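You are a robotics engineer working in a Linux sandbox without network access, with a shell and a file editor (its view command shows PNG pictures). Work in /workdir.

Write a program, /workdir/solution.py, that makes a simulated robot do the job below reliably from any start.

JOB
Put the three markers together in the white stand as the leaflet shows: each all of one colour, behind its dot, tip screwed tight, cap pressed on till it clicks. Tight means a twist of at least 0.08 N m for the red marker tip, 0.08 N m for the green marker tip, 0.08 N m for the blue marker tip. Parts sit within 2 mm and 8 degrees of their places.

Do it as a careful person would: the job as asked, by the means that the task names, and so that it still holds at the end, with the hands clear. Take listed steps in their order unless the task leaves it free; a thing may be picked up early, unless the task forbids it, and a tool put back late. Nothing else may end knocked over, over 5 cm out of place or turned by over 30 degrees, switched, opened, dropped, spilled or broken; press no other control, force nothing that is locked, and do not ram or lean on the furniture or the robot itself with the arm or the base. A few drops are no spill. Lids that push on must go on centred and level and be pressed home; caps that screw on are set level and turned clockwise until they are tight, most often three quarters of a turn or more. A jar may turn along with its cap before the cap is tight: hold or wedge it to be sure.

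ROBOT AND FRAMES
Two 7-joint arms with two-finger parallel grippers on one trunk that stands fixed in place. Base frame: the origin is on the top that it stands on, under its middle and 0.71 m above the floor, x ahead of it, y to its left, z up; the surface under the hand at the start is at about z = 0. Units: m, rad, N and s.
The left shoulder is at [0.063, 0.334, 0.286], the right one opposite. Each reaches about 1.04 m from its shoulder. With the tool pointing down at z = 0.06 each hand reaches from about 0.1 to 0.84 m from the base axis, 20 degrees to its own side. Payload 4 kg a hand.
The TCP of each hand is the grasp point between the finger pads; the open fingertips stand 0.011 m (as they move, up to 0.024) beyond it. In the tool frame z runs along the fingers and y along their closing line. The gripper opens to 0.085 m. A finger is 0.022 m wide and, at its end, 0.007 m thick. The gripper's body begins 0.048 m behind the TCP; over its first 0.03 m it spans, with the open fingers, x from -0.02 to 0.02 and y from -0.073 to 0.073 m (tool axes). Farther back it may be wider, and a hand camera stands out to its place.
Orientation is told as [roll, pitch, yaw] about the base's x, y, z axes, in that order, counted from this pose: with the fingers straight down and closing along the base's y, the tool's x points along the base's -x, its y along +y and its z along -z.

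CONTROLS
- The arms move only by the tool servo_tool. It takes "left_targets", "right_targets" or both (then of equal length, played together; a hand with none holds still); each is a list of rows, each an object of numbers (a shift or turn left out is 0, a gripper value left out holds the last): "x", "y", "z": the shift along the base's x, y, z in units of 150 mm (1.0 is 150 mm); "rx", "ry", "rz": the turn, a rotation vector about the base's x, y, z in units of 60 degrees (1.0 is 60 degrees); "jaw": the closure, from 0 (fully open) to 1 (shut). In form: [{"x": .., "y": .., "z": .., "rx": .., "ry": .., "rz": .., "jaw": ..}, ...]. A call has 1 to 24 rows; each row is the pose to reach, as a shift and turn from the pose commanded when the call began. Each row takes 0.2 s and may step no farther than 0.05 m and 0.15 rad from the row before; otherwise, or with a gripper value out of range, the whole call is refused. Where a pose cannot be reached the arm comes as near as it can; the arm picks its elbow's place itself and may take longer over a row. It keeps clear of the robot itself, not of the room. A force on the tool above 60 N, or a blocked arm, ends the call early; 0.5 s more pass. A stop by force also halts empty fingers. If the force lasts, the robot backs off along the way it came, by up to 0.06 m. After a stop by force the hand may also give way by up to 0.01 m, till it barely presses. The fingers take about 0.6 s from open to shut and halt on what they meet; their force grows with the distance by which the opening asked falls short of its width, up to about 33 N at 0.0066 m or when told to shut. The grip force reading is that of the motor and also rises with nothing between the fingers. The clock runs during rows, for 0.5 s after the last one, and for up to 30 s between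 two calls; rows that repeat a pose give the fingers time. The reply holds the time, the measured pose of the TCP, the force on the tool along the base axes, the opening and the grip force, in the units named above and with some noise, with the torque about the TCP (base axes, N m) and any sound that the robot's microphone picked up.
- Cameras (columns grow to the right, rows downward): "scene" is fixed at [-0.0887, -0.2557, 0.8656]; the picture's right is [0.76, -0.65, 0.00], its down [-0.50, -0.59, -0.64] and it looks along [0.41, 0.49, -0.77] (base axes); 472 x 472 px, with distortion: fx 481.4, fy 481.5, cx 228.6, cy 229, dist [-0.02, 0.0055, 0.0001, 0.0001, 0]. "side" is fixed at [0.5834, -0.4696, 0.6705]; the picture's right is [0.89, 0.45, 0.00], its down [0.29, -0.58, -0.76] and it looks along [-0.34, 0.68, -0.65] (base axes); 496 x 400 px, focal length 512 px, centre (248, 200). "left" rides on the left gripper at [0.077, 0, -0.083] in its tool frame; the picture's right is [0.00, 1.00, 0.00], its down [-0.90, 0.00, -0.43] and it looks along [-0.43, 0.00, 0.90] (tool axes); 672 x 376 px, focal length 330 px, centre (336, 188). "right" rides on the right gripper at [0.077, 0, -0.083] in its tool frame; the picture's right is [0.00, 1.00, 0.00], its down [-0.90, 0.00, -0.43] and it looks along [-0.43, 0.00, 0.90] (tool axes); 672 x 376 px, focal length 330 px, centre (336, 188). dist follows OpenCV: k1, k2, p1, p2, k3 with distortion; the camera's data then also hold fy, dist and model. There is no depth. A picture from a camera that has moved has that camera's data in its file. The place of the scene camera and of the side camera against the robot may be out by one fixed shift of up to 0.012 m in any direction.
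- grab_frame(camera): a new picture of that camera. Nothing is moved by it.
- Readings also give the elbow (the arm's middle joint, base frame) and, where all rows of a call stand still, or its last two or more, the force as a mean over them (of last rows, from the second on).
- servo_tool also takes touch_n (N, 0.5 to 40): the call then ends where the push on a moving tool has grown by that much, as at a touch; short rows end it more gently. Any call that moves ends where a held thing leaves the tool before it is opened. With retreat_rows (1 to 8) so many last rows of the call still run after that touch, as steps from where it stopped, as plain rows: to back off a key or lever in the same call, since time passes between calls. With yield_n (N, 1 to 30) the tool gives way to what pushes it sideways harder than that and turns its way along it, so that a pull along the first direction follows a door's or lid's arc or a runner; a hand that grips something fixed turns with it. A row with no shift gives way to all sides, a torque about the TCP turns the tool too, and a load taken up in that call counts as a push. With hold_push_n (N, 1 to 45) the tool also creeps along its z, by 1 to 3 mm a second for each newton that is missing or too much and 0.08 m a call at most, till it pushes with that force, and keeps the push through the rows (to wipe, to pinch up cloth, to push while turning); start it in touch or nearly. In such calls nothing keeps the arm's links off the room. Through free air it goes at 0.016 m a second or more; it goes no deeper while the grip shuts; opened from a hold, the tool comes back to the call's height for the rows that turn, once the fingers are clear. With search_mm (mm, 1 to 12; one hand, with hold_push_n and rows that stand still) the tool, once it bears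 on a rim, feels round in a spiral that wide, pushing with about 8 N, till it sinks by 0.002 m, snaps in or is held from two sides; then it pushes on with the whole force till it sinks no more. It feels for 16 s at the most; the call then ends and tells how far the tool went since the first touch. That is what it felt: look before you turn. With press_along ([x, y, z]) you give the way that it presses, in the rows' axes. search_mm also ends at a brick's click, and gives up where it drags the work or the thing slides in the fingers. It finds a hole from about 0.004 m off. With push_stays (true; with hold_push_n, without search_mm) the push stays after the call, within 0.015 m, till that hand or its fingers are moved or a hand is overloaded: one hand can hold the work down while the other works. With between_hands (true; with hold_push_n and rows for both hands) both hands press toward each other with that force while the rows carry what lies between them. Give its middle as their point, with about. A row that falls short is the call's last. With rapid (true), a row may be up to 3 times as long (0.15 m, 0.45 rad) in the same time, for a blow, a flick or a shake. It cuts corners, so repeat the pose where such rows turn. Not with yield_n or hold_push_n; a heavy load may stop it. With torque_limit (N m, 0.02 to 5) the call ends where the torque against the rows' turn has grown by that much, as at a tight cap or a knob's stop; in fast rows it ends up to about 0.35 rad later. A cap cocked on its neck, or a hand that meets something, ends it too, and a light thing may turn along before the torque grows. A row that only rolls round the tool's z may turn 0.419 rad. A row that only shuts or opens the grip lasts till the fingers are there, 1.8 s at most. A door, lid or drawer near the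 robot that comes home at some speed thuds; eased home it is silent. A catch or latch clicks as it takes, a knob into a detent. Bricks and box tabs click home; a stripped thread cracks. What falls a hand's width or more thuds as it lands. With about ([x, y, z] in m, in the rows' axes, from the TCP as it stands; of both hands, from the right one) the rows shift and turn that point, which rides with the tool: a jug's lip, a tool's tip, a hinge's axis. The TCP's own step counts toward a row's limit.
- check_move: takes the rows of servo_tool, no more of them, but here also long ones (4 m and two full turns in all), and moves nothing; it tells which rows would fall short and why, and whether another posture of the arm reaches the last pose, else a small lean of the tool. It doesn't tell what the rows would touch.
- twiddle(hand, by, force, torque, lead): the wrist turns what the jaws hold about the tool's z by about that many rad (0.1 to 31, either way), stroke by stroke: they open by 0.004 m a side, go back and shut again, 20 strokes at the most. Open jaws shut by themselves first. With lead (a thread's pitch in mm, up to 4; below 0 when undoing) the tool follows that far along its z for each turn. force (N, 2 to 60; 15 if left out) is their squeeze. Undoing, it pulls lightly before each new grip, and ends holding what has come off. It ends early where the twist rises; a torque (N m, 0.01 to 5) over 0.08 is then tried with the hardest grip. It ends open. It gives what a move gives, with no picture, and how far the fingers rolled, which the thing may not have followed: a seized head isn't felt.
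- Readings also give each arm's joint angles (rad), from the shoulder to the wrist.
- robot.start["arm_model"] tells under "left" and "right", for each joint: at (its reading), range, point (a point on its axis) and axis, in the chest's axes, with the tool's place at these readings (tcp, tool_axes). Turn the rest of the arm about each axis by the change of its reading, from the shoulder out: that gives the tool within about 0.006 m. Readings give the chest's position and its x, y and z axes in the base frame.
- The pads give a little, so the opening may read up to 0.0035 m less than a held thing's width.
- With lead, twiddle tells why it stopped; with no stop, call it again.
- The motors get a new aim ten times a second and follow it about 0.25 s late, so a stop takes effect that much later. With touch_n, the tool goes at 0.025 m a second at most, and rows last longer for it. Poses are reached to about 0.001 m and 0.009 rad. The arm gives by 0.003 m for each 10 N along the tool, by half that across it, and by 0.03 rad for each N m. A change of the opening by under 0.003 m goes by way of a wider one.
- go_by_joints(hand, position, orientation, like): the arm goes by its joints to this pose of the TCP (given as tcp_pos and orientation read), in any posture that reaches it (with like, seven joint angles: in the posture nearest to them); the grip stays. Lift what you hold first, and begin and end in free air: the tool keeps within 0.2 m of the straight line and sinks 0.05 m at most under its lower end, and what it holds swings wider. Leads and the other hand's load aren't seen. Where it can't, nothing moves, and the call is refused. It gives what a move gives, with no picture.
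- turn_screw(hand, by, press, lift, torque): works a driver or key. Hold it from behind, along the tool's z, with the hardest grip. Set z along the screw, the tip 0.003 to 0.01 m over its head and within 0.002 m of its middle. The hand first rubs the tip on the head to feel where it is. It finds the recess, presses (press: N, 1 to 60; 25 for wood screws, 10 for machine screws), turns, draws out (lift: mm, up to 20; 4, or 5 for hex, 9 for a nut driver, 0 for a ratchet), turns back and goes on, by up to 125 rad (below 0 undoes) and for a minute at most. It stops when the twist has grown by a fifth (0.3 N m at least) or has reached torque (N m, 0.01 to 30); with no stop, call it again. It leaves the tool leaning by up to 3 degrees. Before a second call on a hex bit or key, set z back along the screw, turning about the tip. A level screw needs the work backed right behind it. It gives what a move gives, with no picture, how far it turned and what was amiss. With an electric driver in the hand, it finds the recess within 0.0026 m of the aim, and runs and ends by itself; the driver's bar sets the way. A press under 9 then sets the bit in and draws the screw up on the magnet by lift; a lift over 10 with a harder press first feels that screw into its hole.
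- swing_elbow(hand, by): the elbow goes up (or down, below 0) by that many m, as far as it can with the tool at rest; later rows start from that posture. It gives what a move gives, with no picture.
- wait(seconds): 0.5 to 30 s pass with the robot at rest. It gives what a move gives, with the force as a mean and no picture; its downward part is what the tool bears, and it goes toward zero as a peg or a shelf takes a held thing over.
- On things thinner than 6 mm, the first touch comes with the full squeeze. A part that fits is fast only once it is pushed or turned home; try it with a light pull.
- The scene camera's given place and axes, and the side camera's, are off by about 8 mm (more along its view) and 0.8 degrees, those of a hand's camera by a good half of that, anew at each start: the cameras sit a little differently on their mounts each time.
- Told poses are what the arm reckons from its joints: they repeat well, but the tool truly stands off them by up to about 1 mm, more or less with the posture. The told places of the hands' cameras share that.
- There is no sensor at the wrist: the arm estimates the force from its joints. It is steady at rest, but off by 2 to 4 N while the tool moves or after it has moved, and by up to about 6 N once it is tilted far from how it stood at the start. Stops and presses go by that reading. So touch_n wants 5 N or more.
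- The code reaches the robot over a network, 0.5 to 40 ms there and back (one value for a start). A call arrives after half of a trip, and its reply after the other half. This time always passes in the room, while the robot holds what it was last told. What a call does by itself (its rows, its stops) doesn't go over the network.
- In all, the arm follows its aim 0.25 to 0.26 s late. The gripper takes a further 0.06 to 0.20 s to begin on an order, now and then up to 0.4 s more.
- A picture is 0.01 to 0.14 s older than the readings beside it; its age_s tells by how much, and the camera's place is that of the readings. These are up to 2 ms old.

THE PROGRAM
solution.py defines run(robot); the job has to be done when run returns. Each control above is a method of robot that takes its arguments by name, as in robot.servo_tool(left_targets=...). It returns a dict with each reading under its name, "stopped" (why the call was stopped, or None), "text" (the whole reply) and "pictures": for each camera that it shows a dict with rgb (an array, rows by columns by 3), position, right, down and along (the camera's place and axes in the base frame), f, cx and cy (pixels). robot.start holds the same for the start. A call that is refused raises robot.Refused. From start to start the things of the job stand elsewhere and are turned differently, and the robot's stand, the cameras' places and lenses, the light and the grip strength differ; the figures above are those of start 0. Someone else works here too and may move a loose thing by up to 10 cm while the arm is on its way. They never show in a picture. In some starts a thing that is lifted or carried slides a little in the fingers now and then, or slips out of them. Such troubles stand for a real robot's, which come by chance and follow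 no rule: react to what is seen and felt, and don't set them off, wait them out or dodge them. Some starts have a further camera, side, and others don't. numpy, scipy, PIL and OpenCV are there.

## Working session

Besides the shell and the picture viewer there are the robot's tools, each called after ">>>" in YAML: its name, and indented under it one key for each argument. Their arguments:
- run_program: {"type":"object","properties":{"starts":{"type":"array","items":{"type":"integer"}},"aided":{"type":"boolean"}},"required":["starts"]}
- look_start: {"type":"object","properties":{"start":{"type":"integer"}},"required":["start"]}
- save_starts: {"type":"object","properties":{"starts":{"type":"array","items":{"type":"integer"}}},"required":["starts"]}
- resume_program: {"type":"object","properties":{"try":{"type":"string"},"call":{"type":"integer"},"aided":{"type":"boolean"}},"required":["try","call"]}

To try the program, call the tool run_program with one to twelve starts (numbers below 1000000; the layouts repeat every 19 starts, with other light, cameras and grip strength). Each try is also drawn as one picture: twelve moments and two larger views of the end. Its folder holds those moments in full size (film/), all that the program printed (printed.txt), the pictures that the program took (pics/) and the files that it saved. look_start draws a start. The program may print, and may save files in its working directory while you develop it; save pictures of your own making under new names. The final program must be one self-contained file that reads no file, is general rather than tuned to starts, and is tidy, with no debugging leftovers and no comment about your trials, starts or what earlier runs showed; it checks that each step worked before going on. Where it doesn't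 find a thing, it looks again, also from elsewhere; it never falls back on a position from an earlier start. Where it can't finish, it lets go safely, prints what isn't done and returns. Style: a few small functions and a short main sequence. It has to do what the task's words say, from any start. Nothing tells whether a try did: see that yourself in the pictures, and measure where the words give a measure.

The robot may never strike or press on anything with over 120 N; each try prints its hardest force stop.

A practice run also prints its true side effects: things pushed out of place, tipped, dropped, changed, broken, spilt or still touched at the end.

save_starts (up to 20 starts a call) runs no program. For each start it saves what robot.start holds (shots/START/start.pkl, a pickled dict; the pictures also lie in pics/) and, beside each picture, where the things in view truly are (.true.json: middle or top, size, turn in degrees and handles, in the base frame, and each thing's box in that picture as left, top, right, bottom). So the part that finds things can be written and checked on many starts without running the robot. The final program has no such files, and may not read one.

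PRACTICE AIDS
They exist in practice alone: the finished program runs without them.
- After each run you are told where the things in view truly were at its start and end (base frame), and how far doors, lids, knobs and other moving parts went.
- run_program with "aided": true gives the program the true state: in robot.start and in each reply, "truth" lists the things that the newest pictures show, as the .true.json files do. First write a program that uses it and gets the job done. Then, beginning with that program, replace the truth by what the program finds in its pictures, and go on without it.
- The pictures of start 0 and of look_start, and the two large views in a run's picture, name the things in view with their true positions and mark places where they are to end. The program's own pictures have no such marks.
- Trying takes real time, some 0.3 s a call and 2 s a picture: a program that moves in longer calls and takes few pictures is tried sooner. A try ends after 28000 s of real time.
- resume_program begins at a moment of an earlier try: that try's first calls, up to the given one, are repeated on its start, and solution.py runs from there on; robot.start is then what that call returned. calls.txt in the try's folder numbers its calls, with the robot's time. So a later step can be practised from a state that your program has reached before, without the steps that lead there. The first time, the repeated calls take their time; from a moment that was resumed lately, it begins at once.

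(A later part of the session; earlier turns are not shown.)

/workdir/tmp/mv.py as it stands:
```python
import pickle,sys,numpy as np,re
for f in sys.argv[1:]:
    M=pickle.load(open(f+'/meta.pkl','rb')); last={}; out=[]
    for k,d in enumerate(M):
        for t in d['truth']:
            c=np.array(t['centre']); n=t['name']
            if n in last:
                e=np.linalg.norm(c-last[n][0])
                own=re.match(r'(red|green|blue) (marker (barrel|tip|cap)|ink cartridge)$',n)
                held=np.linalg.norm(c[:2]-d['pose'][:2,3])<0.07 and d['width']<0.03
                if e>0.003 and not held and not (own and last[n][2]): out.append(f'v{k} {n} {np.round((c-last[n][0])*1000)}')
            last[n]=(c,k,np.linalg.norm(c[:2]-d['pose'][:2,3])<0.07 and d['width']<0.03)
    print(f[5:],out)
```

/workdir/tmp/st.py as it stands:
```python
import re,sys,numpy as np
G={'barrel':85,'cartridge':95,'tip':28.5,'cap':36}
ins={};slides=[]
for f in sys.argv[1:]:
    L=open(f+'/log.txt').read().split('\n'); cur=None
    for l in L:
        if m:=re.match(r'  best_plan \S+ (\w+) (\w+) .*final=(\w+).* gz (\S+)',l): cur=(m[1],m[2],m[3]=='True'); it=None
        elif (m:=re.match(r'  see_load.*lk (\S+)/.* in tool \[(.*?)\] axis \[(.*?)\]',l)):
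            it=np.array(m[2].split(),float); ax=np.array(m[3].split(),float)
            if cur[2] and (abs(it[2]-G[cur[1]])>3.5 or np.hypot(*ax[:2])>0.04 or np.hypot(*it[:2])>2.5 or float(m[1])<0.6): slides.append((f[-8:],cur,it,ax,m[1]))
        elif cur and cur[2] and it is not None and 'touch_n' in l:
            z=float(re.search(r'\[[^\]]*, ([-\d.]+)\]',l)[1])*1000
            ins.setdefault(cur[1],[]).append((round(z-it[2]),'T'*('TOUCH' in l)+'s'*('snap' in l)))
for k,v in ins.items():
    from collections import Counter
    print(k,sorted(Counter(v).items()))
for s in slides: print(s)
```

>>> run_program:
  starts: [22,27,28,30,34,35,36,37,19,41,46,31]
  aided: true

```text
start 22: the program ran to its end; ended at 787 s after 423 calls; force stops 0; side effects: none; picture: runs/013_start22/film.png
truly, at the start (base frame, m): marker stand middle [0.299, 0.01, 0.029], turned -90.0 degrees; red marker barrel middle [0.204, -0.107, 0.029], turned -165.0 degrees; red ink cartridge middle [0.377, 0.042, 0.049], turned -90.0 degrees; green marker barrel middle [0.502, 0.148, 0.049], turned -173.0 degrees; green ink cartridge middle [0.445, 0.042, 0.049], turned -90.0 degrees; blue marker barrel middle [0.221, 0.164, 0.049], turned 59.0 degrees; blue ink cartridge middle [0.377, -0.022, 0.049], turned -90.0 degrees; red marker tip middle [0.377, -0.086, 0.038], turned -90.0 degrees; red marker cap middle [0.218, 0.043, 0.036], turned -90.0 degrees; green marker tip middle [0.225, -0.022, 0.038], turned -90.0 degrees; green marker cap middle [0.377, 0.106, 0.035], turned -90.0 degrees; blue marker tip middle [0.225, 0.106, 0.038], turned -90.0 degrees; blue marker cap middle [0.235, -0.062, 0.029], turned -15.0 degrees; marker leaflet middle [0.662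, 0.206, 0.133], turned -81.0 degrees; phone stand middle [0.452, -0.223, 0.037], turned -114.0 degrees; plain twin-tip pen cap middle [0.372, 0.262, 0.004], turned -142.0 degrees
truly, at the end (base frame, m): marker stand middle [0.299, 0.01, 0.029], turned -90.0 degrees; red marker barrel middle [0.305, 0.068, 0.073], turned -89.0 degrees; red ink cartridge middle [0.305, 0.068, 0.088], turned -104.0 degrees; green marker barrel middle [0.305, 0.01, 0.073], turned -90.0 degrees; green ink cartridge middle [0.305, 0.01, 0.088], turned -99.0 degrees; blue marker barrel middle [0.304, -0.048, 0.073], turned -91.0 degrees; blue ink cartridge middle [0.305, -0.048, 0.088], turned -108.0 degrees; red marker tip middle [0.305, 0.068, 0.136], turned -17.0 degrees; red marker cap middle [0.305, 0.068, 0.149], turned -116.0 degrees; green marker tip middle [0.305, 0.01, 0.136], turned 60.0 degrees; green marker cap middle [0.305, 0.01, 0.149], turned -135.0 degrees; blue marker tip middle [0.304, -0.048, 0.136], turned 92.0 degrees; blue marker cap middle [0.304, -0.048, 0.149], turned -52.0 degrees; pen holder middle [0.477, 0.575, 0.051], turned -84.0 degrees; thick black marker middle [0.332, 0.503, 0.008], turned -97.0 degrees; olive gel pen middle [0.333, 0.529, 0.004], turned -94.0 degrees
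All three markers are put together.
time 786.7 views 68 tries [3, 1, 1, 1, 1, 1, 1, 1, 1, 1, 1, 3]

start 27: the program ran to its end; ended at 743 s after 384 calls; force stops 0; side effects: none; picture: runs/013_start27/film.png
truly, at the start (base frame, m): marker stand middle [0.299, 0.11, 0.029], turned -90.0 degrees; red marker barrel middle [0.298, -0.071, 0.049], turned -149.0 degrees; red ink cartridge middle [0.377, 0.142, 0.049], turned -90.0 degrees; green marker barrel middle [0.505, 0.006, 0.049], turned 143.0 degrees; green ink cartridge middle [0.445, 0.142, 0.049], turned -90.0 degrees; blue marker barrel middle [0.512, 0.095, 0.049], turned -94.0 degrees; blue ink cartridge middle [0.377, 0.078, 0.049], turned -90.0 degrees; red marker tip middle [0.377, 0.014, 0.038], turned -90.0 degrees; red marker cap middle [0.214, 0.155, 0.037], turned -144.0 degrees; green marker tip middle [0.225, 0.078, 0.038], turned -90.0 degrees; green marker cap middle [0.361, 0.213, 0.029], turned -102.0 degrees; blue marker tip middle [0.216, 0.206, 0.04], turned -121.0 degrees; blue marker cap middle [0.225, 0.014, 0.035], turned -90.0 degrees; marker leaflet middle [0.658, 0.249, 0.133], turned -90.0 degrees; long grey twin marker cap middle [0.363, 0.427, 0.012], turned -88.0 degrees; plain twin-tip pen cap middle [0.372, 0.362, 0.004], turned -142.0 degrees
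truly, at the end (base frame, m): marker stand middle [0.299, 0.11, 0.029], turned -90.0 degrees; red marker barrel middle [0.305, 0.168, 0.073], turned -90.0 degrees; red ink cartridge middle [0.305, 0.168, 0.088], turned -91.0 degrees; green marker barrel middle [0.305, 0.11, 0.073], turned -91.0 degrees; green ink cartridge middle [0.305, 0.109, 0.088], turned -111.0 degrees; blue marker barrel middle [0.305, 0.051, 0.073], turned -90.0 degrees; blue ink cartridge middle [0.305, 0.051, 0.088], turned -109.0 degrees; red marker tip middle [0.305, 0.168, 0.136], turned 110.0 degrees; red marker cap middle [0.305, 0.168, 0.149], turned -159.0 degrees; green marker tip middle [0.305, 0.11, 0.136], turned 73.0 degrees; green marker cap middle [0.305, 0.11, 0.149], turned 60.0 degrees; blue marker tip middle [0.305, 0.051, 0.136], turned 49.0 degrees; blue marker cap middle [0.305, 0.051, 0.149], turned -115.0 degrees; black sign pen middle [0.357, 0.539, 0.005], turned -99.0 degrees; grey twin-tip pen middle [0.337, 0.556, 0.004], turned -100.0 degrees; peach gel pen middle [0.346, 0.565, 0.005], turned -99.0 degrees
All three markers are put together.
time 743.2 views 62 tries [1, 1, 1, 1, 1, 1, 1, 1, 1, 1, 2, 1]

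start 28: the program ran to its end; ended at 758 s after 391 calls; force stops 0; side effects: none; picture: runs/013_start28/film.png
truly, at the start (base frame, m): marker stand middle [0.3, -0.038, 0.029], turned 91.0 degrees; red marker barrel middle [0.518, 0.064, 0.049], turned 107.0 degrees; red ink cartridge middle [0.379, 0.011, 0.049], turned -90.0 degrees; green marker barrel middle [0.333, 0.168, 0.049], turned 159.0 degrees; green ink cartridge middle [0.447, 0.012, 0.049], turned -90.0 degrees; blue marker barrel middle [0.446, 0.232, 0.013], turned -2.0 degrees; blue ink cartridge middle [0.38, -0.053, 0.049], turned -90.0 degrees; red marker tip middle [0.38, -0.117, 0.038], turned -90.0 degrees; red marker cap middle [0.227, 0.011, 0.035], turned -90.0 degrees; green marker tip middle [0.21, -0.067, 0.04], turned -178.0 degrees; green marker cap middle [0.379, 0.075, 0.035], turned -90.0 degrees; blue marker tip middle [0.227, 0.075, 0.038], turned -90.0 degrees; blue marker cap middle [0.228, -0.117, 0.035], turned -90.0 degrees; olive gel pen cap middle [0.45, 0.164, 0.004], turned 81.0 degrees; marker leaflet middle [0.659, 0.124, 0.133], turned -93.0 degrees; phone stand middle [0.452, -0.223, 0.037], turned -114.0 degrees
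truly, at the end (base frame, m): marker stand middle [0.3, -0.038, 0.029], turned 91.0 degrees; red marker barrel middle [0.294, -0.096, 0.073], turned 91.0 degrees; red ink cartridge middle [0.294, -0.096, 0.088], turned -114.0 degrees; green marker barrel middle [0.293, -0.039, 0.073], turned 90.0 degrees; green ink cartridge middle [0.293, -0.039, 0.088], turned -105.0 degrees; blue marker barrel middle [0.292, 0.02, 0.073], turned 91.0 degrees; blue ink cartridge middle [0.293, 0.019, 0.088], turned -87.0 degrees; red marker tip middle [0.294, -0.096, 0.136], turned 79.0 degrees; red marker cap middle [0.294, -0.096, 0.149], turned -162.0 degrees; green marker tip middle [0.293, -0.039, 0.136], turned -66.0 degrees; green marker cap middle [0.293, -0.039, 0.149], turned -91.0 degrees; blue marker tip middle [0.292, 0.02, 0.136], turned 51.0 degrees; blue marker cap middle [0.292, 0.02, 0.149], turned -30.0 degrees; pen holder middle [0.477, 0.575, 0.051], turned -84.0 degrees; thick black marker middle [0.332, 0.503, 0.008], turned -97.0 degrees; olive gel pen middle [0.333, 0.529, 0.004], turned -94.0 degrees
truly, parts that move: right table drawer slides from 0 (shut) to 280 (open) mm: 0 at the start, 0 to 0 on the way, 0 at the end
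All three markers are put together.
time 758.1 views 63 tries [1, 2, 2, 1, 1, 1, 1, 1, 1, 1, 1, 1]

start 30: the program ran to its end; ended at 733 s after 369 calls; force stops 0; side effects: none; picture: runs/013_start30/film.png
truly, at the start (base frame, m): marker stand middle [0.249, 0.01, 0.029], turned -90.0 degrees; red marker barrel middle [0.395, 0.224, 0.049], turned -115.0 degrees; red ink cartridge middle [0.327, 0.042, 0.049], turned -90.0 degrees; green marker barrel middle [0.223, 0.18, 0.049], turned 88.0 degrees; green ink cartridge middle [0.395, 0.042, 0.049], turned -90.0 degrees; blue marker barrel middle [0.15, -0.14, 0.049], turned 20.0 degrees; blue ink cartridge middle [0.327, -0.022, 0.049], turned -90.0 degrees; red marker tip middle [0.338, -0.079, 0.04], turned -172.0 degrees; red marker cap middle [0.175, 0.042, 0.035], turned -90.0 degrees; green marker tip middle [0.175, -0.022, 0.038], turned -90.0 degrees; green marker cap middle [0.327, 0.106, 0.035], turned -90.0 degrees; blue marker tip middle [0.175, 0.106, 0.038], turned -90.0 degrees; blue marker cap middle [0.175, -0.086, 0.035], turned -90.0 degrees; marker leaflet middle [0.6, 0.147, 0.133], turned -84.0 degrees; frosted gel pen cap middle [0.363, 0.209, 0.004], turned -92.0 degrees; olive gel pen cap middle [0.4, 0.164, 0.004], turned 81.0 degrees
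truly, at the end (base frame, m): marker stand middle [0.249, 0.01, 0.029], turned -90.0 degrees; red marker barrel middle [0.255, 0.067, 0.073], turned -90.0 degrees; red ink cartridge middle [0.255, 0.068, 0.088], turned -91.0 degrees; green marker barrel middle [0.255, 0.01, 0.073], turned -90.0 degrees; green ink cartridge middle [0.254, 0.01, 0.088], turned -110.0 degrees; blue marker barrel middle [0.255, -0.048, 0.073], turned -89.0 degrees; blue ink cartridge middle [0.255, -0.049, 0.088], turned -103.0 degrees; red marker tip middle [0.255, 0.067, 0.136], turned 26.0 degrees; red marker cap middle [0.255, 0.067, 0.149], turned -108.0 degrees; green marker tip middle [0.255, 0.01, 0.136], turned 123.0 degrees; green marker cap middle [0.255, 0.01, 0.149], turned -106.0 degrees; blue marker tip middle [0.255, -0.048, 0.136], turned 85.0 degrees; blue marker cap middle [0.255, -0.048, 0.149], turned 150.0 degrees; pen holder middle [0.427, 0.575, 0.051], turned -84.0 degrees; aqua click pen middle [0.35, 0.506, 0.005], turned -104.0 degrees; thick black marker middle [0.282, 0.503, 0.008], turned -97.0 degrees
All three markers are put together.
time 732.8 views 60 tries [1, 1, 1, 1, 1, 1, 1, 1, 1, 1, 1, 1]

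start 34: the program ran to its end; ended at 729 s after 358 calls; force stops 0; side effects: none; picture: runs/013_start34/film.png
truly, at the start (base frame, m): marker stand middle [0.299, 0.11, 0.029], turned -90.0 degrees; red marker barrel middle [0.261, 0.258, 0.049], turned -31.0 degrees; red ink cartridge middle [0.377, 0.142, 0.049], turned -90.0 degrees; green marker barrel middle [0.332, -0.036, 0.049], turned -176.0 degrees; green ink cartridge middle [0.445, 0.142, 0.049], turned -90.0 degrees; blue marker barrel middle [0.502, 0.175, 0.049], turned 28.0 degrees; blue ink cartridge middle [0.377, 0.078, 0.049], turned -90.0 degrees; red marker tip middle [0.377, 0.014, 0.038], turned -90.0 degrees; red marker cap middle [0.214, 0.155, 0.037], turned -118.0 degrees; green marker tip middle [0.225, 0.078, 0.038], turned -90.0 degrees; green marker cap middle [0.377, 0.206, 0.035], turned -90.0 degrees; blue marker tip middle [0.225, 0.206, 0.038], turned -90.0 degrees; blue marker cap middle [0.205, 0.03, 0.037], turned -163.0 degrees; phone stand middle [0.452, -0.123, 0.037], turned -114.0 degrees; marker leaflet middle [0.66, 0.31, 0.133], turned -88.0 degrees; olive gel pen cap middle [0.45, 0.264, 0.004], turned 81.0 degrees
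truly, at the end (base frame, m): marker stand middle [0.299, 0.11, 0.029], turned -90.0 degrees; red marker barrel middle [0.305, 0.168, 0.073], turned -88.0 degrees; red ink cartridge middle [0.305, 0.168, 0.088], turned -89.0 degrees; green marker barrel middle [0.305, 0.11, 0.073], turned -90.0 degrees; green ink cartridge middle [0.306, 0.11, 0.088], turned -110.0 degrees; blue marker barrel middle [0.305, 0.052, 0.073], turned -89.0 degrees; blue ink cartridge middle [0.305, 0.052, 0.088], turned -74.0 degrees; red marker tip middle [0.305, 0.168, 0.136], turned 121.0 degrees; red marker cap middle [0.305, 0.168, 0.149], turned -126.0 degrees; green marker tip middle [0.305, 0.11, 0.136], turned 110.0 degrees; green marker cap middle [0.305, 0.11, 0.149], turned -129.0 degrees; blue marker tip middle [0.305, 0.052, 0.136], turned 99.0 degrees; blue marker cap middle [0.305, 0.052, 0.149], turned -180.0 degrees; black sign pen middle [0.357, 0.539, 0.005], turned -99.0 degrees; grey twin-tip pen middle [0.337, 0.556, 0.004], turned -100.0 degrees; peach gel pen middle [0.346, 0.565, 0.005], turned -99.0 degrees
All three markers are put together.
time 729.1 views 60 tries [1, 1, 1, 1, 1, 1, 1, 1, 1, 1, 1, 1]

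start 35: the program ran to its end; ended at 710 s after 361 calls; force stops 0; side effects: none; picture: runs/013_start35/film.png
truly, at the start (base frame, m): marker stand middle [0.299, 0.01, 0.029], turned -90.0 degrees; red marker barrel middle [0.472, -0.136, 0.049], turned -1.0 degrees; red ink cartridge middle [0.377, 0.042, 0.049], turned -90.0 degrees; green marker barrel middle [0.376, 0.164, 0.049], turned -102.0 degrees; green ink cartridge middle [0.445, 0.042, 0.049], turned -90.0 degrees; blue marker barrel middle [0.231, -0.141, 0.049], turned 175.0 degrees; blue ink cartridge middle [0.377, -0.022, 0.049], turned -90.0 degrees; red marker tip middle [0.359, -0.091, 0.04], turned -150.0 degrees; red marker cap middle [0.212, 0.041, 0.037], turned -63.0 degrees; green marker tip middle [0.226, -0.032, 0.04], turned 79.0 degrees; green marker cap middle [0.377, 0.106, 0.035], turned -90.0 degrees; blue marker tip middle [0.225, 0.106, 0.038], turned -90.0 degrees; blue marker cap middle [0.225, -0.086, 0.035], turned -90.0 degrees; phone stand middle [0.452, -0.223, 0.037], turned -114.0 degrees; frosted gel pen cap middle [0.369, 0.187, 0.004], turned -102.0 degrees; thick marker cap middle [0.342, 0.212, 0.007], turned -125.0 degrees
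truly, at the end (base frame, m): marker stand middle [0.299, 0.01, 0.029], turned -90.0 degrees; red marker barrel middle [0.305, 0.068, 0.073], turned -89.0 degrees; red ink cartridge middle [0.305, 0.067, 0.088], turned -104.0 degrees; green marker barrel middle [0.305, 0.01, 0.073], turned -89.0 degrees; green ink cartridge middle [0.305, 0.01, 0.088], turned -107.0 degrees; blue marker barrel middle [0.305, -0.048, 0.073], turned -91.0 degrees; blue ink cartridge middle [0.305, -0.049, 0.088], turned -109.0 degrees; red marker tip middle [0.305, 0.068, 0.136], turned 153.0 degrees; red marker cap middle [0.305, 0.068, 0.149], turned -33.0 degrees; green marker tip middle [0.305, 0.01, 0.136], turned -121.0 degrees; green marker cap middle [0.305, 0.01, 0.149], turned -108.0 degrees; blue marker tip middle [0.305, -0.048, 0.136], turned 104.0 degrees; blue marker cap middle [0.305, -0.048, 0.149], turned 170.0 degrees; pen holder middle [0.477, 0.575, 0.051], turned -84.0 degrees; thick black marker middle [0.332, 0.503, 0.008], turned -97.0 degrees; wooden pen tray middle [0.285, -0.55, 0.012], turned 0.0 degrees
All three markers are put together.
time 709.8 views 60 tries [1, 1, 1, 1, 1, 1, 1, 1, 1, 1, 1, 1]

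start 36: the program ran to its end; ended at 734 s after 382 calls; force stops 0; side effects: none; picture: runs/013_start36/film.png
truly, at the start (base frame, m): marker stand middle [0.249, 0.06, 0.029], turned -90.0 degrees; red marker barrel middle [0.198, -0.062, 0.029], turned 168.0 degrees; red ink cartridge middle [0.327, 0.092, 0.049], turned -90.0 degrees; green marker barrel middle [0.319, -0.125, 0.049], turned -59.0 degrees; green ink cartridge middle [0.395, 0.092, 0.049], turned -90.0 degrees; blue marker barrel middle [0.453, 0.075, 0.049], turned -123.0 degrees; blue ink cartridge middle [0.327, 0.028, 0.049], turned -90.0 degrees; red marker tip middle [0.327, -0.036, 0.038], turned -90.0 degrees; red marker cap middle [0.182, 0.107, 0.037], turned -2.0 degrees; green marker tip middle [0.175, 0.028, 0.038], turned -90.0 degrees; green marker cap middle [0.327, 0.156, 0.035], turned -90.0 degrees; blue marker tip middle [0.175, 0.156, 0.038], turned -90.0 degrees; blue marker cap middle [0.171, -0.022, 0.037], turned -104.0 degrees; marker leaflet middle [0.603, 0.182, 0.133], turned -92.0 degrees; olive gel pen cap middle [0.4, 0.214, 0.004], turned 81.0 degrees; frosted gel pen cap middle [0.319, 0.237, 0.004], turned -102.0 degrees
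truly, at the end (base frame, m): marker stand middle [0.249, 0.06, 0.029], turned -90.0 degrees; red marker barrel middle [0.255, 0.118, 0.073], turned -90.0 degrees; red ink cartridge middle [0.256, 0.118, 0.088], turned -78.0 degrees; green marker barrel middle [0.254, 0.06, 0.073], turned -90.0 degrees; green ink cartridge middle [0.255, 0.06, 0.088], turned -78.0 degrees; blue marker barrel middle [0.255, 0.002, 0.073], turned -90.0 degrees; blue ink cartridge middle [0.255, 0.001, 0.088], turned -74.0 degrees; red marker tip middle [0.255, 0.118, 0.136], turned 127.0 degrees; red marker cap middle [0.255, 0.118, 0.149], turned -20.0 degrees; green marker tip middle [0.254, 0.06, 0.136], turned 90.0 degrees; green marker cap middle [0.254, 0.06, 0.149], turned -117.0 degrees; blue marker tip middle [0.255, 0.002, 0.136], turned 97.0 degrees; blue marker cap middle [0.255, 0.002, 0.149], turned 165.0 degrees; pen holder middle [0.427, 0.625, 0.051], turned -84.0 degrees; black brush pen middle [0.323, 0.534, 0.005], turned -98.0 degrees; black double marker middle [0.317, 0.522, 0.005], turned -99.0 degrees
All three markers are put together.
time 734.1 views 62 tries [2, 1, 1, 1, 1, 1, 1, 1, 1, 1, 1, 1]

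start 37: the program ran to its end; ended at 722 s after 370 calls; force stops 0; side effects: none; picture: runs/013_start37/film.png
truly, at the start (base frame, m): marker stand middle [0.299, 0.01, 0.029], turned -90.0 degrees; red marker barrel middle [0.202, -0.158, 0.049], turned -139.0 degrees; red ink cartridge middle [0.377, 0.042, 0.049], turned -90.0 degrees; green marker barrel middle [0.504, -0.088, 0.049], turned 118.0 degrees; green ink cartridge middle [0.445, 0.042, 0.049], turned -90.0 degrees; blue marker barrel middle [0.306, 0.163, 0.049], turned -65.0 degrees; blue ink cartridge middle [0.377, -0.022, 0.049], turned -90.0 degrees; red marker tip middle [0.377, -0.086, 0.038], turned -90.0 degrees; red marker cap middle [0.225, 0.042, 0.035], turned -90.0 degrees; green marker tip middle [0.225, -0.022, 0.038], turned -90.0 degrees; green marker cap middle [0.377, 0.106, 0.035], turned -90.0 degrees; blue marker tip middle [0.225, 0.106, 0.038], turned -90.0 degrees; blue marker cap middle [0.225, -0.086, 0.035], turned -90.0 degrees; phone stand middle [0.452, -0.223, 0.037], turned -114.0 degrees; marker leaflet middle [0.632, 0.165, 0.133], turned -93.0 degrees; olive gel pen cap middle [0.45, 0.164, 0.004], turned 81.0 degrees
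truly, at the end (base frame, m): marker stand middle [0.299, 0.01, 0.029], turned -90.0 degrees; red marker barrel middle [0.305, 0.068, 0.073], turned -91.0 degrees; red ink cartridge middle [0.305, 0.069, 0.088], turned -81.0 degrees; green marker barrel middle [0.305, 0.01, 0.073], turned -91.0 degrees; green ink cartridge middle [0.304, 0.01, 0.088], turned -87.0 degrees; blue marker barrel middle [0.305, -0.048, 0.073], turned -91.0 degrees; blue ink cartridge middle [0.305, -0.047, 0.088], turned -71.0 degrees; red marker tip middle [0.305, 0.068, 0.136], turned -156.0 degrees; red marker cap middle [0.305, 0.068, 0.149], turned -107.0 degrees; green marker tip middle [0.305, 0.01, 0.136], turned 80.0 degrees; green marker cap middle [0.305, 0.01, 0.149], turned -36.0 degrees; blue marker tip middle [0.305, -0.048, 0.136], turned 89.0 degrees; blue marker cap middle [0.305, -0.048, 0.149], turned 170.0 degrees; pen holder middle [0.477, 0.575, 0.051], turned -84.0 degrees; thick black marker middle [0.332, 0.503, 0.008], turned -97.0 degrees; grey rollerball pen middle [0.334, 0.565, 0.005], turned -92.0 degrees
All three markers are put together.
time 721.6 views 61 tries [1, 2, 1, 1, 1, 1, 1, 1, 1, 1, 1, 1]

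start 19: the program ran to its end; ended at 686 s after 352 calls; force stops 0; side effects: none; picture: runs/013_start19/film.png
truly, at the start (base frame, m): marker stand middle [0.299, 0.06, 0.029], turned -90.0 degrees; red marker barrel middle [0.503, 0.067, 0.049], turned 114.0 degrees; red ink cartridge middle [0.377, 0.092, 0.049], turned -90.0 degrees; green marker barrel middle [0.204, 0.234, 0.049], turned -57.0 degrees; green ink cartridge middle [0.445, 0.092, 0.049], turned -90.0 degrees; blue marker barrel middle [0.497, -0.086, 0.049], turned 155.0 degrees; blue ink cartridge middle [0.377, 0.028, 0.049], turned -90.0 degrees; red marker tip middle [0.366, -0.016, 0.04], turned 75.0 degrees; red marker cap middle [0.236, 0.082, 0.037], turned 61.0 degrees; green marker tip middle [0.225, 0.028, 0.038], turned -90.0 degrees; green marker cap middle [0.377, 0.156, 0.035], turned -90.0 degrees; blue marker tip middle [0.236, 0.153, 0.04], turned 46.0 degrees; blue marker cap middle [0.225, -0.036, 0.035], turned -90.0 degrees; marker leaflet middle [0.64, 0.27, 0.133], turned -89.0 degrees; phone stand middle [0.452, -0.173, 0.037], turned -114.0 degrees; olive gel pen cap middle [0.45, 0.214, 0.004], turned 81.0 degrees
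truly, at the end (base frame, m): marker stand middle [0.299, 0.06, 0.029], turned -90.0 degrees; red marker barrel middle [0.305, 0.117, 0.073], turned -91.0 degrees; red ink cartridge middle [0.305, 0.118, 0.088], turned -80.0 degrees; green marker barrel middle [0.305, 0.06, 0.073], turned -91.0 degrees; green ink cartridge middle [0.304, 0.06, 0.088], turned -75.0 degrees; blue marker barrel middle [0.304, 0.002, 0.073], turned -91.0 degrees; blue ink cartridge middle [0.304, 0.001, 0.088], turned -92.0 degrees; red marker tip middle [0.305, 0.117, 0.136], turned -2.0 degrees; red marker cap middle [0.305, 0.117, 0.149], turned 92.0 degrees; green marker tip middle [0.305, 0.06, 0.136], turned 120.0 degrees; green marker cap middle [0.305, 0.06, 0.149], turned -105.0 degrees; blue marker tip middle [0.304, 0.002, 0.136], turned -151.0 degrees; blue marker cap middle [0.304, 0.002, 0.149], turned 156.0 degrees; thick black marker middle [0.332, 0.553, 0.008], turned -97.0 degrees; long double marker cap middle [0.302, 0.533, 0.006], turned 81.0 degrees; peach gel pen middle [0.346, 0.515, 0.005], turned -99.0 degrees
All three markers are put together.
time 685.8 views 60 tries [1, 1, 1, 1, 1, 1, 1, 1, 1, 1, 1, 1]

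start 41: the program ran to its end; ended at 800 s after 446 calls; force stops 0; side effects: none; picture: runs/013_start41/film.png
truly, at the start (base frame, m): marker stand middle [0.299, 0.01, 0.029], turned -90.0 degrees; red marker barrel middle [0.204, -0.107, 0.029], turned -165.0 degrees; red ink cartridge middle [0.377, 0.042, 0.049], turned -90.0 degrees; green marker barrel middle [0.502, 0.148, 0.049], turned -173.0 degrees; green ink cartridge middle [0.445, 0.042, 0.049], turned -90.0 degrees; blue marker barrel middle [0.221, 0.164, 0.049], turned 59.0 degrees; blue ink cartridge middle [0.377, -0.022, 0.049], turned -90.0 degrees; red marker tip middle [0.377, -0.086, 0.038], turned -90.0 degrees; red marker cap middle [0.218, 0.043, 0.036], turned -90.0 degrees; green marker tip middle [0.225, -0.022, 0.038], turned -90.0 degrees; green marker cap middle [0.377, 0.106, 0.035], turned -90.0 degrees; blue marker tip middle [0.225, 0.106, 0.038], turned -90.0 degrees; blue marker cap middle [0.235, -0.062, 0.029], turned -15.0 degrees; phone stand middle [0.452, -0.223, 0.037], turned -114.0 degrees; frosted gel pen cap middle [0.369, 0.187, 0.004], turned -102.0 degrees; peach gel pen cap middle [0.357, 0.244, 0.005], turned -170.0 degrees
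truly, at the end (base frame, m): marker stand middle [0.299, 0.01, 0.029], turned -90.0 degrees; red marker barrel middle [0.305, 0.067, 0.073], turned -90.0 degrees; red ink cartridge middle [0.305, 0.068, 0.088], turned -71.0 degrees; green marker barrel middle [0.305, 0.01, 0.073], turned -90.0 degrees; green ink cartridge middle [0.305, 0.009, 0.088], turned -86.0 degrees; blue marker barrel middle [0.305, -0.048, 0.073], turned -92.0 degrees; blue ink cartridge middle [0.305, -0.048, 0.088], turned -86.0 degrees; red marker tip middle [0.305, 0.067, 0.136], turned -151.0 degrees; red marker cap middle [0.305, 0.067, 0.149], turned -66.0 degrees; green marker tip middle [0.305, 0.01, 0.136], turned 53.0 degrees; green marker cap middle [0.305, 0.01, 0.149], turned -126.0 degrees; blue marker tip middle [0.305, -0.048, 0.136], turned 92.0 degrees; blue marker cap middle [0.305, -0.048, 0.149], turned 73.0 degrees; pen holder middle [0.477, 0.576, 0.051], turned -83.0 degrees; thick black marker middle [0.332, 0.503, 0.008], turned -97.0 degrees; wooden pen tray middle [0.285, -0.55, 0.012], turned 0.0 degrees
All three markers are put together.
time 799.8 views 70 tries [3, 1, 1, 1, 1, 1, 1, 1, 1, 1, 1, 5]

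start 46: the program ran to its end; ended at 731 s after 379 calls; force stops 0; side effects: none; picture: runs/013_start46/film.png
truly, at the start (base frame, m): marker stand middle [0.299, 0.11, 0.029], turned -90.0 degrees; red marker barrel middle [0.298, -0.071, 0.049], turned -149.0 degrees; red ink cartridge middle [0.377, 0.142, 0.049], turned -90.0 degrees; green marker barrel middle [0.505, 0.006, 0.049], turned 143.0 degrees; green ink cartridge middle [0.445, 0.142, 0.049], turned -90.0 degrees; blue marker barrel middle [0.512, 0.095, 0.049], turned -94.0 degrees; blue ink cartridge middle [0.377, 0.078, 0.049], turned -90.0 degrees; red marker tip middle [0.377, 0.014, 0.038], turned -90.0 degrees; red marker cap middle [0.214, 0.155, 0.037], turned -144.0 degrees; green marker tip middle [0.225, 0.078, 0.038], turned -90.0 degrees; green marker cap middle [0.361, 0.213, 0.029], turned -102.0 degrees; blue marker tip middle [0.216, 0.206, 0.04], turned -121.0 degrees; blue marker cap middle [0.225, 0.014, 0.035], turned -90.0 degrees; olive gel pen cap middle [0.45, 0.264, 0.004], turned 81.0 degrees; frosted gel pen cap middle [0.369, 0.287, 0.004], turned -102.0 degrees; plain twin-tip pen cap middle [0.372, 0.362, 0.004], turned -142.0 degrees
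truly, at the end (base frame, m): marker stand middle [0.299, 0.11, 0.029], turned -90.0 degrees; red marker barrel middle [0.305, 0.168, 0.073], turned -91.0 degrees; red ink cartridge middle [0.306, 0.168, 0.088], turned -96.0 degrees; green marker barrel middle [0.305, 0.11, 0.073], turned -90.0 degrees; green ink cartridge middle [0.305, 0.11, 0.088], turned -108.0 degrees; blue marker barrel middle [0.304, 0.052, 0.073], turned -90.0 degrees; blue ink cartridge middle [0.305, 0.052, 0.088], turned -109.0 degrees; red marker tip middle [0.305, 0.168, 0.136], turned 118.0 degrees; red marker cap middle [0.305, 0.168, 0.149], turned -158.0 degrees; green marker tip middle [0.305, 0.11, 0.136], turned 72.0 degrees; green marker cap middle [0.305, 0.11, 0.149], turned 74.0 degrees; blue marker tip middle [0.304, 0.052, 0.136], turned 49.0 degrees; blue marker cap middle [0.304, 0.052, 0.149], turned -118.0 degrees; black sign pen middle [0.357, 0.539, 0.005], turned -99.0 degrees; grey twin-tip pen middle [0.337, 0.556, 0.004], turned -100.0 degrees; peach gel pen middle [0.346, 0.565, 0.005], turned -99.0 degrees
All three markers are put together.
time 730.7 views 62 tries [1, 1, 1, 1, 1, 1, 1, 1, 1, 1, 2, 1]

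start 31: the program ran to its end; ended at 748 s after 378 calls; force stops 0; side effects: none; picture: runs/013_start31/film.png
truly, at the start (base frame, m): marker stand middle [0.249, 0.11, 0.029], turned -90.0 degrees; red marker barrel middle [0.459, -0.026, 0.049], turned -67.0 degrees; red ink cartridge middle [0.327, 0.142, 0.049], turned -90.0 degrees; green marker barrel middle [0.401, 0.294, 0.049], turned -112.0 degrees; green ink cartridge middle [0.395, 0.142, 0.049], turned -90.0 degrees; blue marker barrel middle [0.336, 0.348, 0.013], turned -94.0 degrees; blue ink cartridge middle [0.327, 0.078, 0.049], turned -90.0 degrees; red marker tip middle [0.319, -0.001, 0.04], turned -129.0 degrees; red marker cap middle [0.17, 0.123, 0.037], turned 137.0 degrees; green marker tip middle [0.175, 0.078, 0.038], turned -90.0 degrees; green marker cap middle [0.316, 0.199, 0.037], turned 5.0 degrees; blue marker tip middle [0.175, 0.206, 0.038], turned -90.0 degrees; blue marker cap middle [0.175, 0.014, 0.035], turned -90.0 degrees; phone stand middle [0.402, -0.123, 0.037], turned -114.0 degrees; marker leaflet middle [0.568, 0.254, 0.133], turned -86.0 degrees; long grey twin marker cap middle [0.313, 0.427, 0.012], turned -88.0 degrees
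truly, at the end (base frame, m): marker stand middle [0.249, 0.11, 0.029], turned -90.0 degrees; red marker barrel middle [0.256, 0.168, 0.073], turned -90.0 degrees; red ink cartridge middle [0.256, 0.167, 0.088], turned -76.0 degrees; green marker barrel middle [0.255, 0.11, 0.073], turned -90.0 degrees; green ink cartridge middle [0.255, 0.109, 0.088], turned -108.0 degrees; blue marker barrel middle [0.255, 0.052, 0.073], turned -91.0 degrees; blue ink cartridge middle [0.255, 0.052, 0.088], turned -105.0 degrees; red marker tip middle [0.256, 0.168, 0.136], turned -176.0 degrees; red marker cap middle [0.256, 0.168, 0.149], turned 136.0 degrees; green marker tip middle [0.255, 0.11, 0.136], turned 55.0 degrees; green marker cap middle [0.255, 0.11, 0.149], turned -32.0 degrees; blue marker tip middle [0.255, 0.052, 0.136], turned 98.0 degrees; blue marker cap middle [0.255, 0.052, 0.149], turned -33.0 degrees; black sign pen middle [0.307, 0.539, 0.005], turned -99.0 degrees; black double marker middle [0.317, 0.572, 0.005], turned -99.0 degrees; pen holder middle [0.427, 0.675, 0.051], turned -84.0 degrees
All three markers are put together.
time 747.9 views 62 tries [1, 1, 2, 1, 1, 1, 1, 1, 1, 1, 1, 1]
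```

```bash
cd /workdir; ./py tmp/mv.py runs/013_start* 2>&1 | tail -40; ./py tmp/st.py runs/013_start* 2>&1 | tail -30; grep -H '!!' runs/013_start*/log.txt | cut -c1-200
```

```text
013_start19 []
013_start22 []
013_start27 []
013_start28 []
013_start30 []
013_start31 []
013_start34 []
013_start35 []
013_start36 []
013_start37 []
013_start41 []
013_start46 []
barrel [((21, ''), 1), ((22, ''), 2), ((23, ''), 14), ((24, ''), 14), ((25, ''), 4), ((26, ''), 1)]
cartridge [((50, ''), 3), ((51, ''), 7), ((52, ''), 17), ((53, ''), 6), ((53, 'T'), 1), ((54, ''), 1), ((55, 'T'), 1), ((124, 'T'), 1)]
tip [((113, 'T'), 1), ((114, ''), 1), ((114, 'T'), 1), ((115, ''), 7), ((115, 'T'), 4), ((116, ''), 9), ((116, 'T'), 2), ((117, ''), 4), ((117, 'T'), 6), ((118, 'T'), 1)]
cap [((125, 'Ts'), 1), ((127, 'Ts'), 9), ((128, 'Ts'), 15), ((129, 'Ts'), 9), ((130, 'Ts'), 1), ((131, 'Ts'), 1)]
('_start19', ('red', 'cartridge', True), array([-1. , -0.1, 98.8]), array([-0.01 , -0.005, -1.   ]), '0.72')
('_start22', ('blue', 'barrel', True), array([ 2.5,  0.1, 86.5]), array([-0.009,  0.003, -1.   ]), '0.90')
('_start22', ('red', 'cartridge', True), array([ 0.9, -0.2, 90.7]), array([ 0.016,  0.005, -1.   ]), '0.75')
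('_start27', ('blue', 'tip', True), array([ 0.1, -1. , 27.3]), array([-0.038, -0.013, -0.999]), '0.87')
('_start30', ('red', 'cartridge', True), array([ 5.7,  1. , 93.7]), array([-0.061, -0.015, -0.998]), '0.83')
('_start35', ('green', 'cartridge', True), array([ 6.1, -0.2, 94.7]), array([-0.071, -0.003, -0.997]), '0.85')
('_start36', ('red', 'tip', True), array([-1.1,  0.7, 28.6]), array([-0.047,  0.   , -0.999]), '0.91')
```

```bash
cd /workdir && grep -v "^      \." runs/013_start41/log.txt | cut -c1-230 | sed -n 1,50p; echo; grep -v "^      \." runs/013_start37/log.txt | cut -c1-230 | sed -n 14,36p
```

```text
  survey (26.0s) 
    stand: at [299.1  10.   29. ] tilt 0.0 yaw 0 | err [0.1 0.  0. ] true tilt 0 yaw 0
    red barrel: at [ 205.5 -107.    29.1] tilt 89.5 yaw -163 | err [1.5 0.  0.1] true tilt 89 yaw -75
    green barrel: at [503.4 148.4  46.9] tilt 0.0 yaw -83 | err [ 1.4  0.4 -2.1] true tilt 0 yaw -83
    blue barrel: at [222.3 163.8  48.1] tilt 0.2 yaw 149 | err [ 1.3 -0.2 -0.9] true tilt 0 yaw 149
    red cartridge: at [378.2  42.2  49.1] tilt 0.6 yaw -2 | err [1.2 0.2 0.1] true tilt 0 yaw 0
    green cartridge: at [446.4  42.3  49.1] tilt 0.9 yaw -19 | err [1.4 0.3 0.1] true tilt 0 yaw 0
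    blue cartridge: at [378.2 -21.9  49. ] tilt 0.4 yaw 7 | err [ 1.2  0.1 -0. ] true tilt 0 yaw 0
    red tip: at [378.1 -85.9  37.2] tilt 0.4 yaw 3 | err [ 1.1  0.1 -0.8] true tilt 0 yaw 0
    green tip: at [226.3 -21.9  37.4] tilt 0.5 yaw 6 | err [ 1.3  0.1 -0.6] true tilt 0 yaw 0
    blue tip: at [226.1 105.9  37. ] tilt 0.6 yaw -4 | err [ 1.1 -0.1 -1. ] true tilt 0 yaw 0
    red cap: at [219.4  43.   35.9] tilt 6.0 yaw 5 | err [ 1.4 -0.  -0.1] true tilt 6 yaw 0
    green cap: at [378.2 106.   34.5] tilt 0.3 yaw 2 | err [ 1.2  0.  -0.5] true tilt 0 yaw 0
    blue cap: at [236.6 -62.1  29.1] tilt 88.6 yaw 102 | err [ 1.6 -0.1  0.1] true tilt 90 yaw 75
  best_plan (1.8s) red barrel try 0 cost 14.5 right final=False pick[ 0.2104 -0.1236  0.0423] roll 209 lean 44 gz 0.031 put[ 0.5383 -0.3916  0.0314] roll 274 lean 45 goaltilt 0
  approach (0.1s) True red barrel: at [ 205.4 -107.6   28.8] tilt 88.9 yaw -163 | err [ 1.4 -0.6 -0.2] true tilt 89 yaw -75 lk 0.87
  see_load (0.0s) True red barrel: at [ 542.7 -382.5  135.3] tilt 1.1 yaw 160 | err [-0.3 -0.5  0.3] true tilt 3 yaw 149 lk 0.98/1.0 in tool [-14.1  -0.4  29.3] axis [ 0.694 -0.008 -0.72 ]
  put (0.1s) red barrel released
  best_plan (1.1s) blue cap try 0 cost 23.1 left final=False pick[ 0.2313 -0.0809  0.044 ] roll 147 lean 16 gz 0.002 put[0.4566 0.2404 0.0285] roll 166 lean 15 goaltilt 90
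  approach (0.1s) True blue cap: at [236.8 -62.   28.3] tilt 92.8 yaw -104 | err [ 1.8 -0.  -0.7] true tilt 90 yaw 75 lk 0.92
  see_load (0.0s) True blue cap: at [441.1 249.4 101.8] tilt 87.7 yaw 164 | err [1.1 0.4 0.8] true tilt 87 yaw 125 lk 0.84/1.0 in tool [ 6.1  0.  12.3] axis [-0.976  0.004  0.216]
  put (0.1s) blue cap released
  best_plan (0.5s) blue cap try 1 cost 18.4 left final=False pick[0.4426 0.2485 0.0269] roll 163 lean 0 gz 0.018 put[0.4776 0.2485 0.026 ] roll 161 lean 0 goaltilt 90
  approach (0.1s) False blue cap: at [440.6 254.7  11. ] tilt 88.6 yaw 143 | err [-0.4  0.7 -2. ] true tilt 90 yaw 140 lk 0.88
  best_plan (0.6s) blue cap try 2 cost 18.9 left final=False pick[0.4341 0.2602 0.0273] roll 151 lean 1 gz 0.030 put[0.4705 0.2928 0.029 ] roll 126 lean 0 goaltilt 90
  approach (0.1s) True blue cap: at [440.4 255.   10.1] tilt 89.5 yaw -172 | err [-0.6  1.  -2.9] true tilt 90 yaw 140 lk 0.91
  see_load (0.0s) True blue cap: at [475.5 284.4 101.5] tilt 92.5 yaw -66 | err [ 0.5  0.4 -0.5] true tilt 90 yaw 120 lk 0.86/1.0 in tool [30.1 -0.6 12.5] axis [-0.999 -0.003  0.046]
  put (0.1s) blue cap released
  best_plan (1.0s) blue cap try 3 cost 13.0 left final=False pick[0.4698 0.294  0.0264] roll 94 lean 45 gz 0.031 put[0.475  0.2984 0.0314] roll 246 lean 45 goaltilt 0
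  approach (0.1s) True blue cap: at [474.9 283.6  10.9] tilt 89.6 yaw 120 | err [-0.1 -0.4 -2.1] true tilt 90 yaw 120 lk 0.96
  see_load (0.0s) True blue cap: at [475.3 285.1 107.9] tilt 1.9 yaw -90 | err [-0.7 -0.9 -0.1] true tilt 0 yaw -136 lk 0.80/1.0 in tool [11.9  0.5 31.3] axis [-0.686 -0.001 -0.727]
  put (0.1s) blue cap released
  best_plan (0.1s) green barrel try 0 cost 1.3 left final=True pick[0.5034 0.1484 0.0833] roll 299 lean 0 gz 0.085 put[0.3056 0.01   0.109 ] roll 53 lean 0 goaltilt 0
  approach (0.2s) True green barrel: at [502.6 148.4  47.1] tilt 0.0 yaw -80 | err [ 0.6  0.4 -1.9] true tilt 0 yaw -83 lk 0.87
  see_load (0.0s) True green barrel: at [305.1   9.6 161. ] tilt 0.6 yaw -4 | err [ 1.1 -0.4 -1. ] true tilt 0 yaw -3 lk 0.93/1.0 in tool [-0.2 -1.  84.1] axis [ 0.001  0.008 -1.   ]
  see_seat (0.0s) True stand: at [299.5  10.1  29. ] tilt 0.0 yaw 0 | err [0.5 0.1 0. ] true tilt 0 yaw 0 lk 0.92/1.0
  put (0.1s) green barrel released
  best_plan (0.1s) red barrel try 1 cost 2.6 right final=True pick[ 0.545  -0.38    0.0853] roll 125 lean 0 gz 0.085 put[0.306  0.0681 0.109 ] roll 257 lean 0 goaltilt 0
  approach (0.1s) False red barrel: at [ 546.3 -377.6   47.8] tilt 0.0 yaw 153 | err [ 1.3 -0.6 -1.2] true tilt 0 yaw 153 lk 0.97
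  best_plan (0.1s) red barrel try 2 cost 1.6 right final=True pick[ 0.5463 -0.3776  0.0841] roll 113 lean 0 gz 0.085 put[0.306  0.0681 0.109 ] roll 257 lean 0 goaltilt 0
  approach (0.2s) True red barrel: at [ 546.1 -377.8   46.9] tilt 0.0 yaw 152 | err [ 1.1 -0.8 -2.1] true tilt 0 yaw 153 lk 0.98
  see_load (0.0s) True red barrel: at [305.1  66.4 162.8] tilt 0.3 yaw 0 | err [ 0.1  0.4 -0.2] true tilt 0 yaw 0 lk 0.95/1.0 in tool [ 0.3 -1.1 83.2] axis [-0.007  0.003 -1.   ]
  see_seat (0.0s) True stand: at [299.4  10.2  29. ] tilt 0.0 yaw -0 | err [0.4 0.2 0. ] true tilt 0 yaw 0 lk 0.89/1.0
  put (0.1s) red barrel released
  best_plan (0.0s) blue barrel try 0 cost 1.8 right final=True pick[0.2222 0.1639 0.0844] roll 182 lean 0 gz 0.085 put[ 0.3058 -0.0478  0.109 ] roll 56 lean 0 goaltilt 0
  approach (0.1s) True blue barrel: at [222.1 164.3  48. ] tilt 0.0 yaw 156 | err [ 1.1  0.3 -1. ] true tilt 0 yaw 149 lk 0.77
  see_load (0.0s) True blue barrel: at [305.6 -50.4 163.3] tilt 1.0 yaw -5 | err [ 0.6 -1.4  1.3] true tilt 0 yaw -6 lk 0.94/1.0 in tool [ 1.2  1.  82.8] axis [ 0.017 -0.008 -1.   ]
  see_seat (0.0s) True stand: at [299.9   9.8  29. ] tilt 0.0 yaw -0 | err [ 0.9 -0.2  0. ] true tilt 0 yaw 0 lk 0.77/1.0
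  put (0.1s) blue barrel released
  seen_at_seat (0.0s) True red barrel: at [306.3  68.4  70.3] tilt 0.0 yaw 0 | err [ 1.3  0.4 -2.7] true tilt 0 yaw 0 lk 0.89/1.0 off [-0.1  0.2 -2.3]

    blue cap: at [224.8 -86.9  35. ] tilt 0.4 yaw -5 | err [-0.2 -0.9  0. ] true tilt 0 yaw 0
  best_plan (0.2s) blue barrel try 0 cost 0.9 right final=True pick[0.3051 0.1616 0.085 ] roll 292 lean 0 gz 0.085 put[ 0.3043 -0.049   0.109 ] roll 281 lean 0 goaltilt 0
  approach (0.2s) True blue barrel: at [305.  162.   48.6] tilt 0.0 yaw 27 | err [-1.  -1.  -0.4] true tilt 0 yaw 25 lk 0.76
  see_load (0.0s) True blue barrel: at [304.9 -47.6 160.5] tilt 0.3 yaw -2 | err [-1.1 -0.6 -0.5] true tilt 0 yaw -2 lk 0.86/1.0 in tool [-0.3  1.  85.3] axis [ 0.007 -0.002 -1.   ]
  see_seat (0.0s) True stand: at [297.7   9.1  29. ] tilt 0.0 yaw -0 | err [-1.3 -0.9  0. ] true tilt 0 yaw 0 lk 0.91/1.0
  put (0.1s) blue barrel released
  best_plan (0.1s) red barrel try 0 cost 1.7 left final=True pick[ 0.2017 -0.159   0.0846] roll 55 lean 0 gz 0.085 put[0.3043 0.0671 0.109 ] roll 78 lean 0 goaltilt 0
  approach (0.2s) True red barrel: at [ 201.5 -158.5   48. ] tilt 0.0 yaw -50 | err [-0.5 -0.5 -1. ] true tilt 0 yaw -49 lk 0.94
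  see_load (0.0s) True red barrel: at [304.9  65.2 161.2] tilt 0.8 yaw 6 | err [-0.1 -0.8 -0.8] true tilt 1 yaw 7 lk 0.93/1.0 in tool [ 0.3 -0.6 85.1] axis [ 0.005 -0.011 -1.   ]
  see_seat (0.0s) True stand: at [298.    9.3  29. ] tilt 0.0 yaw -0 | err [-1.  -0.7  0. ] true tilt 0 yaw 0 lk 0.92/1.0
  put (0.1s) red barrel released
  best_plan (0.0s) green barrel try 0 cost 2.8 left final=True pick[ 0.5037 -0.0892  0.0834] roll 211 lean 1 gz 0.085 put[0.3045 0.0093 0.109 ] roll 98 lean 0 goaltilt 0
  approach (0.2s) False green barrel: at [503.4 -88.8  47.2] tilt 0.0 yaw -151 | err [-0.6 -0.8 -1.8] true tilt 0 yaw -152 lk 0.80
  best_plan (0.1s) green barrel try 1 cost 2.4 right final=True pick[ 0.5034 -0.0888  0.0836] roll 120 lean 0 gz 0.085 put[0.3045 0.0093 0.109 ] roll 245 lean 0 goaltilt 0
  approach (0.2s) True green barrel: at [503.6 -89.1  47.1] tilt 0.0 yaw -151 | err [-0.4 -1.1 -1.9] true tilt 0 yaw -152 lk 0.78
  see_load (0.0s) True green barrel: at [304.9  10.5 162.7] tilt 0.1 yaw -2 | err [-0.1 -0.5 -0.3] true tilt 0 yaw -2 lk 0.85/1.0 in tool [ 1.2  0.5 83.6] axis [ 0.003 -0.001 -1.   ]
  see_seat (0.0s) True stand: at [298.    8.8  29. ] tilt 0.0 yaw -0 | err [-1.  -1.2  0. ] true tilt 0 yaw 0 lk 0.93/1.0
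  put (0.1s) green barrel released
  seen_at_seat (0.0s) True red barrel: at [304.7  66.8  70.7] tilt 0.0 yaw -0 | err [-0.3 -1.2 -2.3] true tilt 0 yaw 0 lk 0.90/1.0 off [ 0.2 -0.  -1.9]
  seen_at_seat (0.0s) True green barrel: at [304.9   8.8  70.9] tilt 0.0 yaw -0 | err [-0.1 -1.2 -2.1] true tilt 0 yaw -1 lk 0.74/1.0 off [ 0.3 -0.  -1.8]
  seen_at_seat (0.0s) True blue barrel: at [304.2 -49.3  71.2] tilt 0.1 yaw -0 | err [-0.8 -1.3 -1.8] true tilt 0 yaw 0 lk 0.69/1.0 off [-0.3 -0.3 -1.4]
  notice_changes (0.1s) []
  inspect (0.3s) done: 3
```

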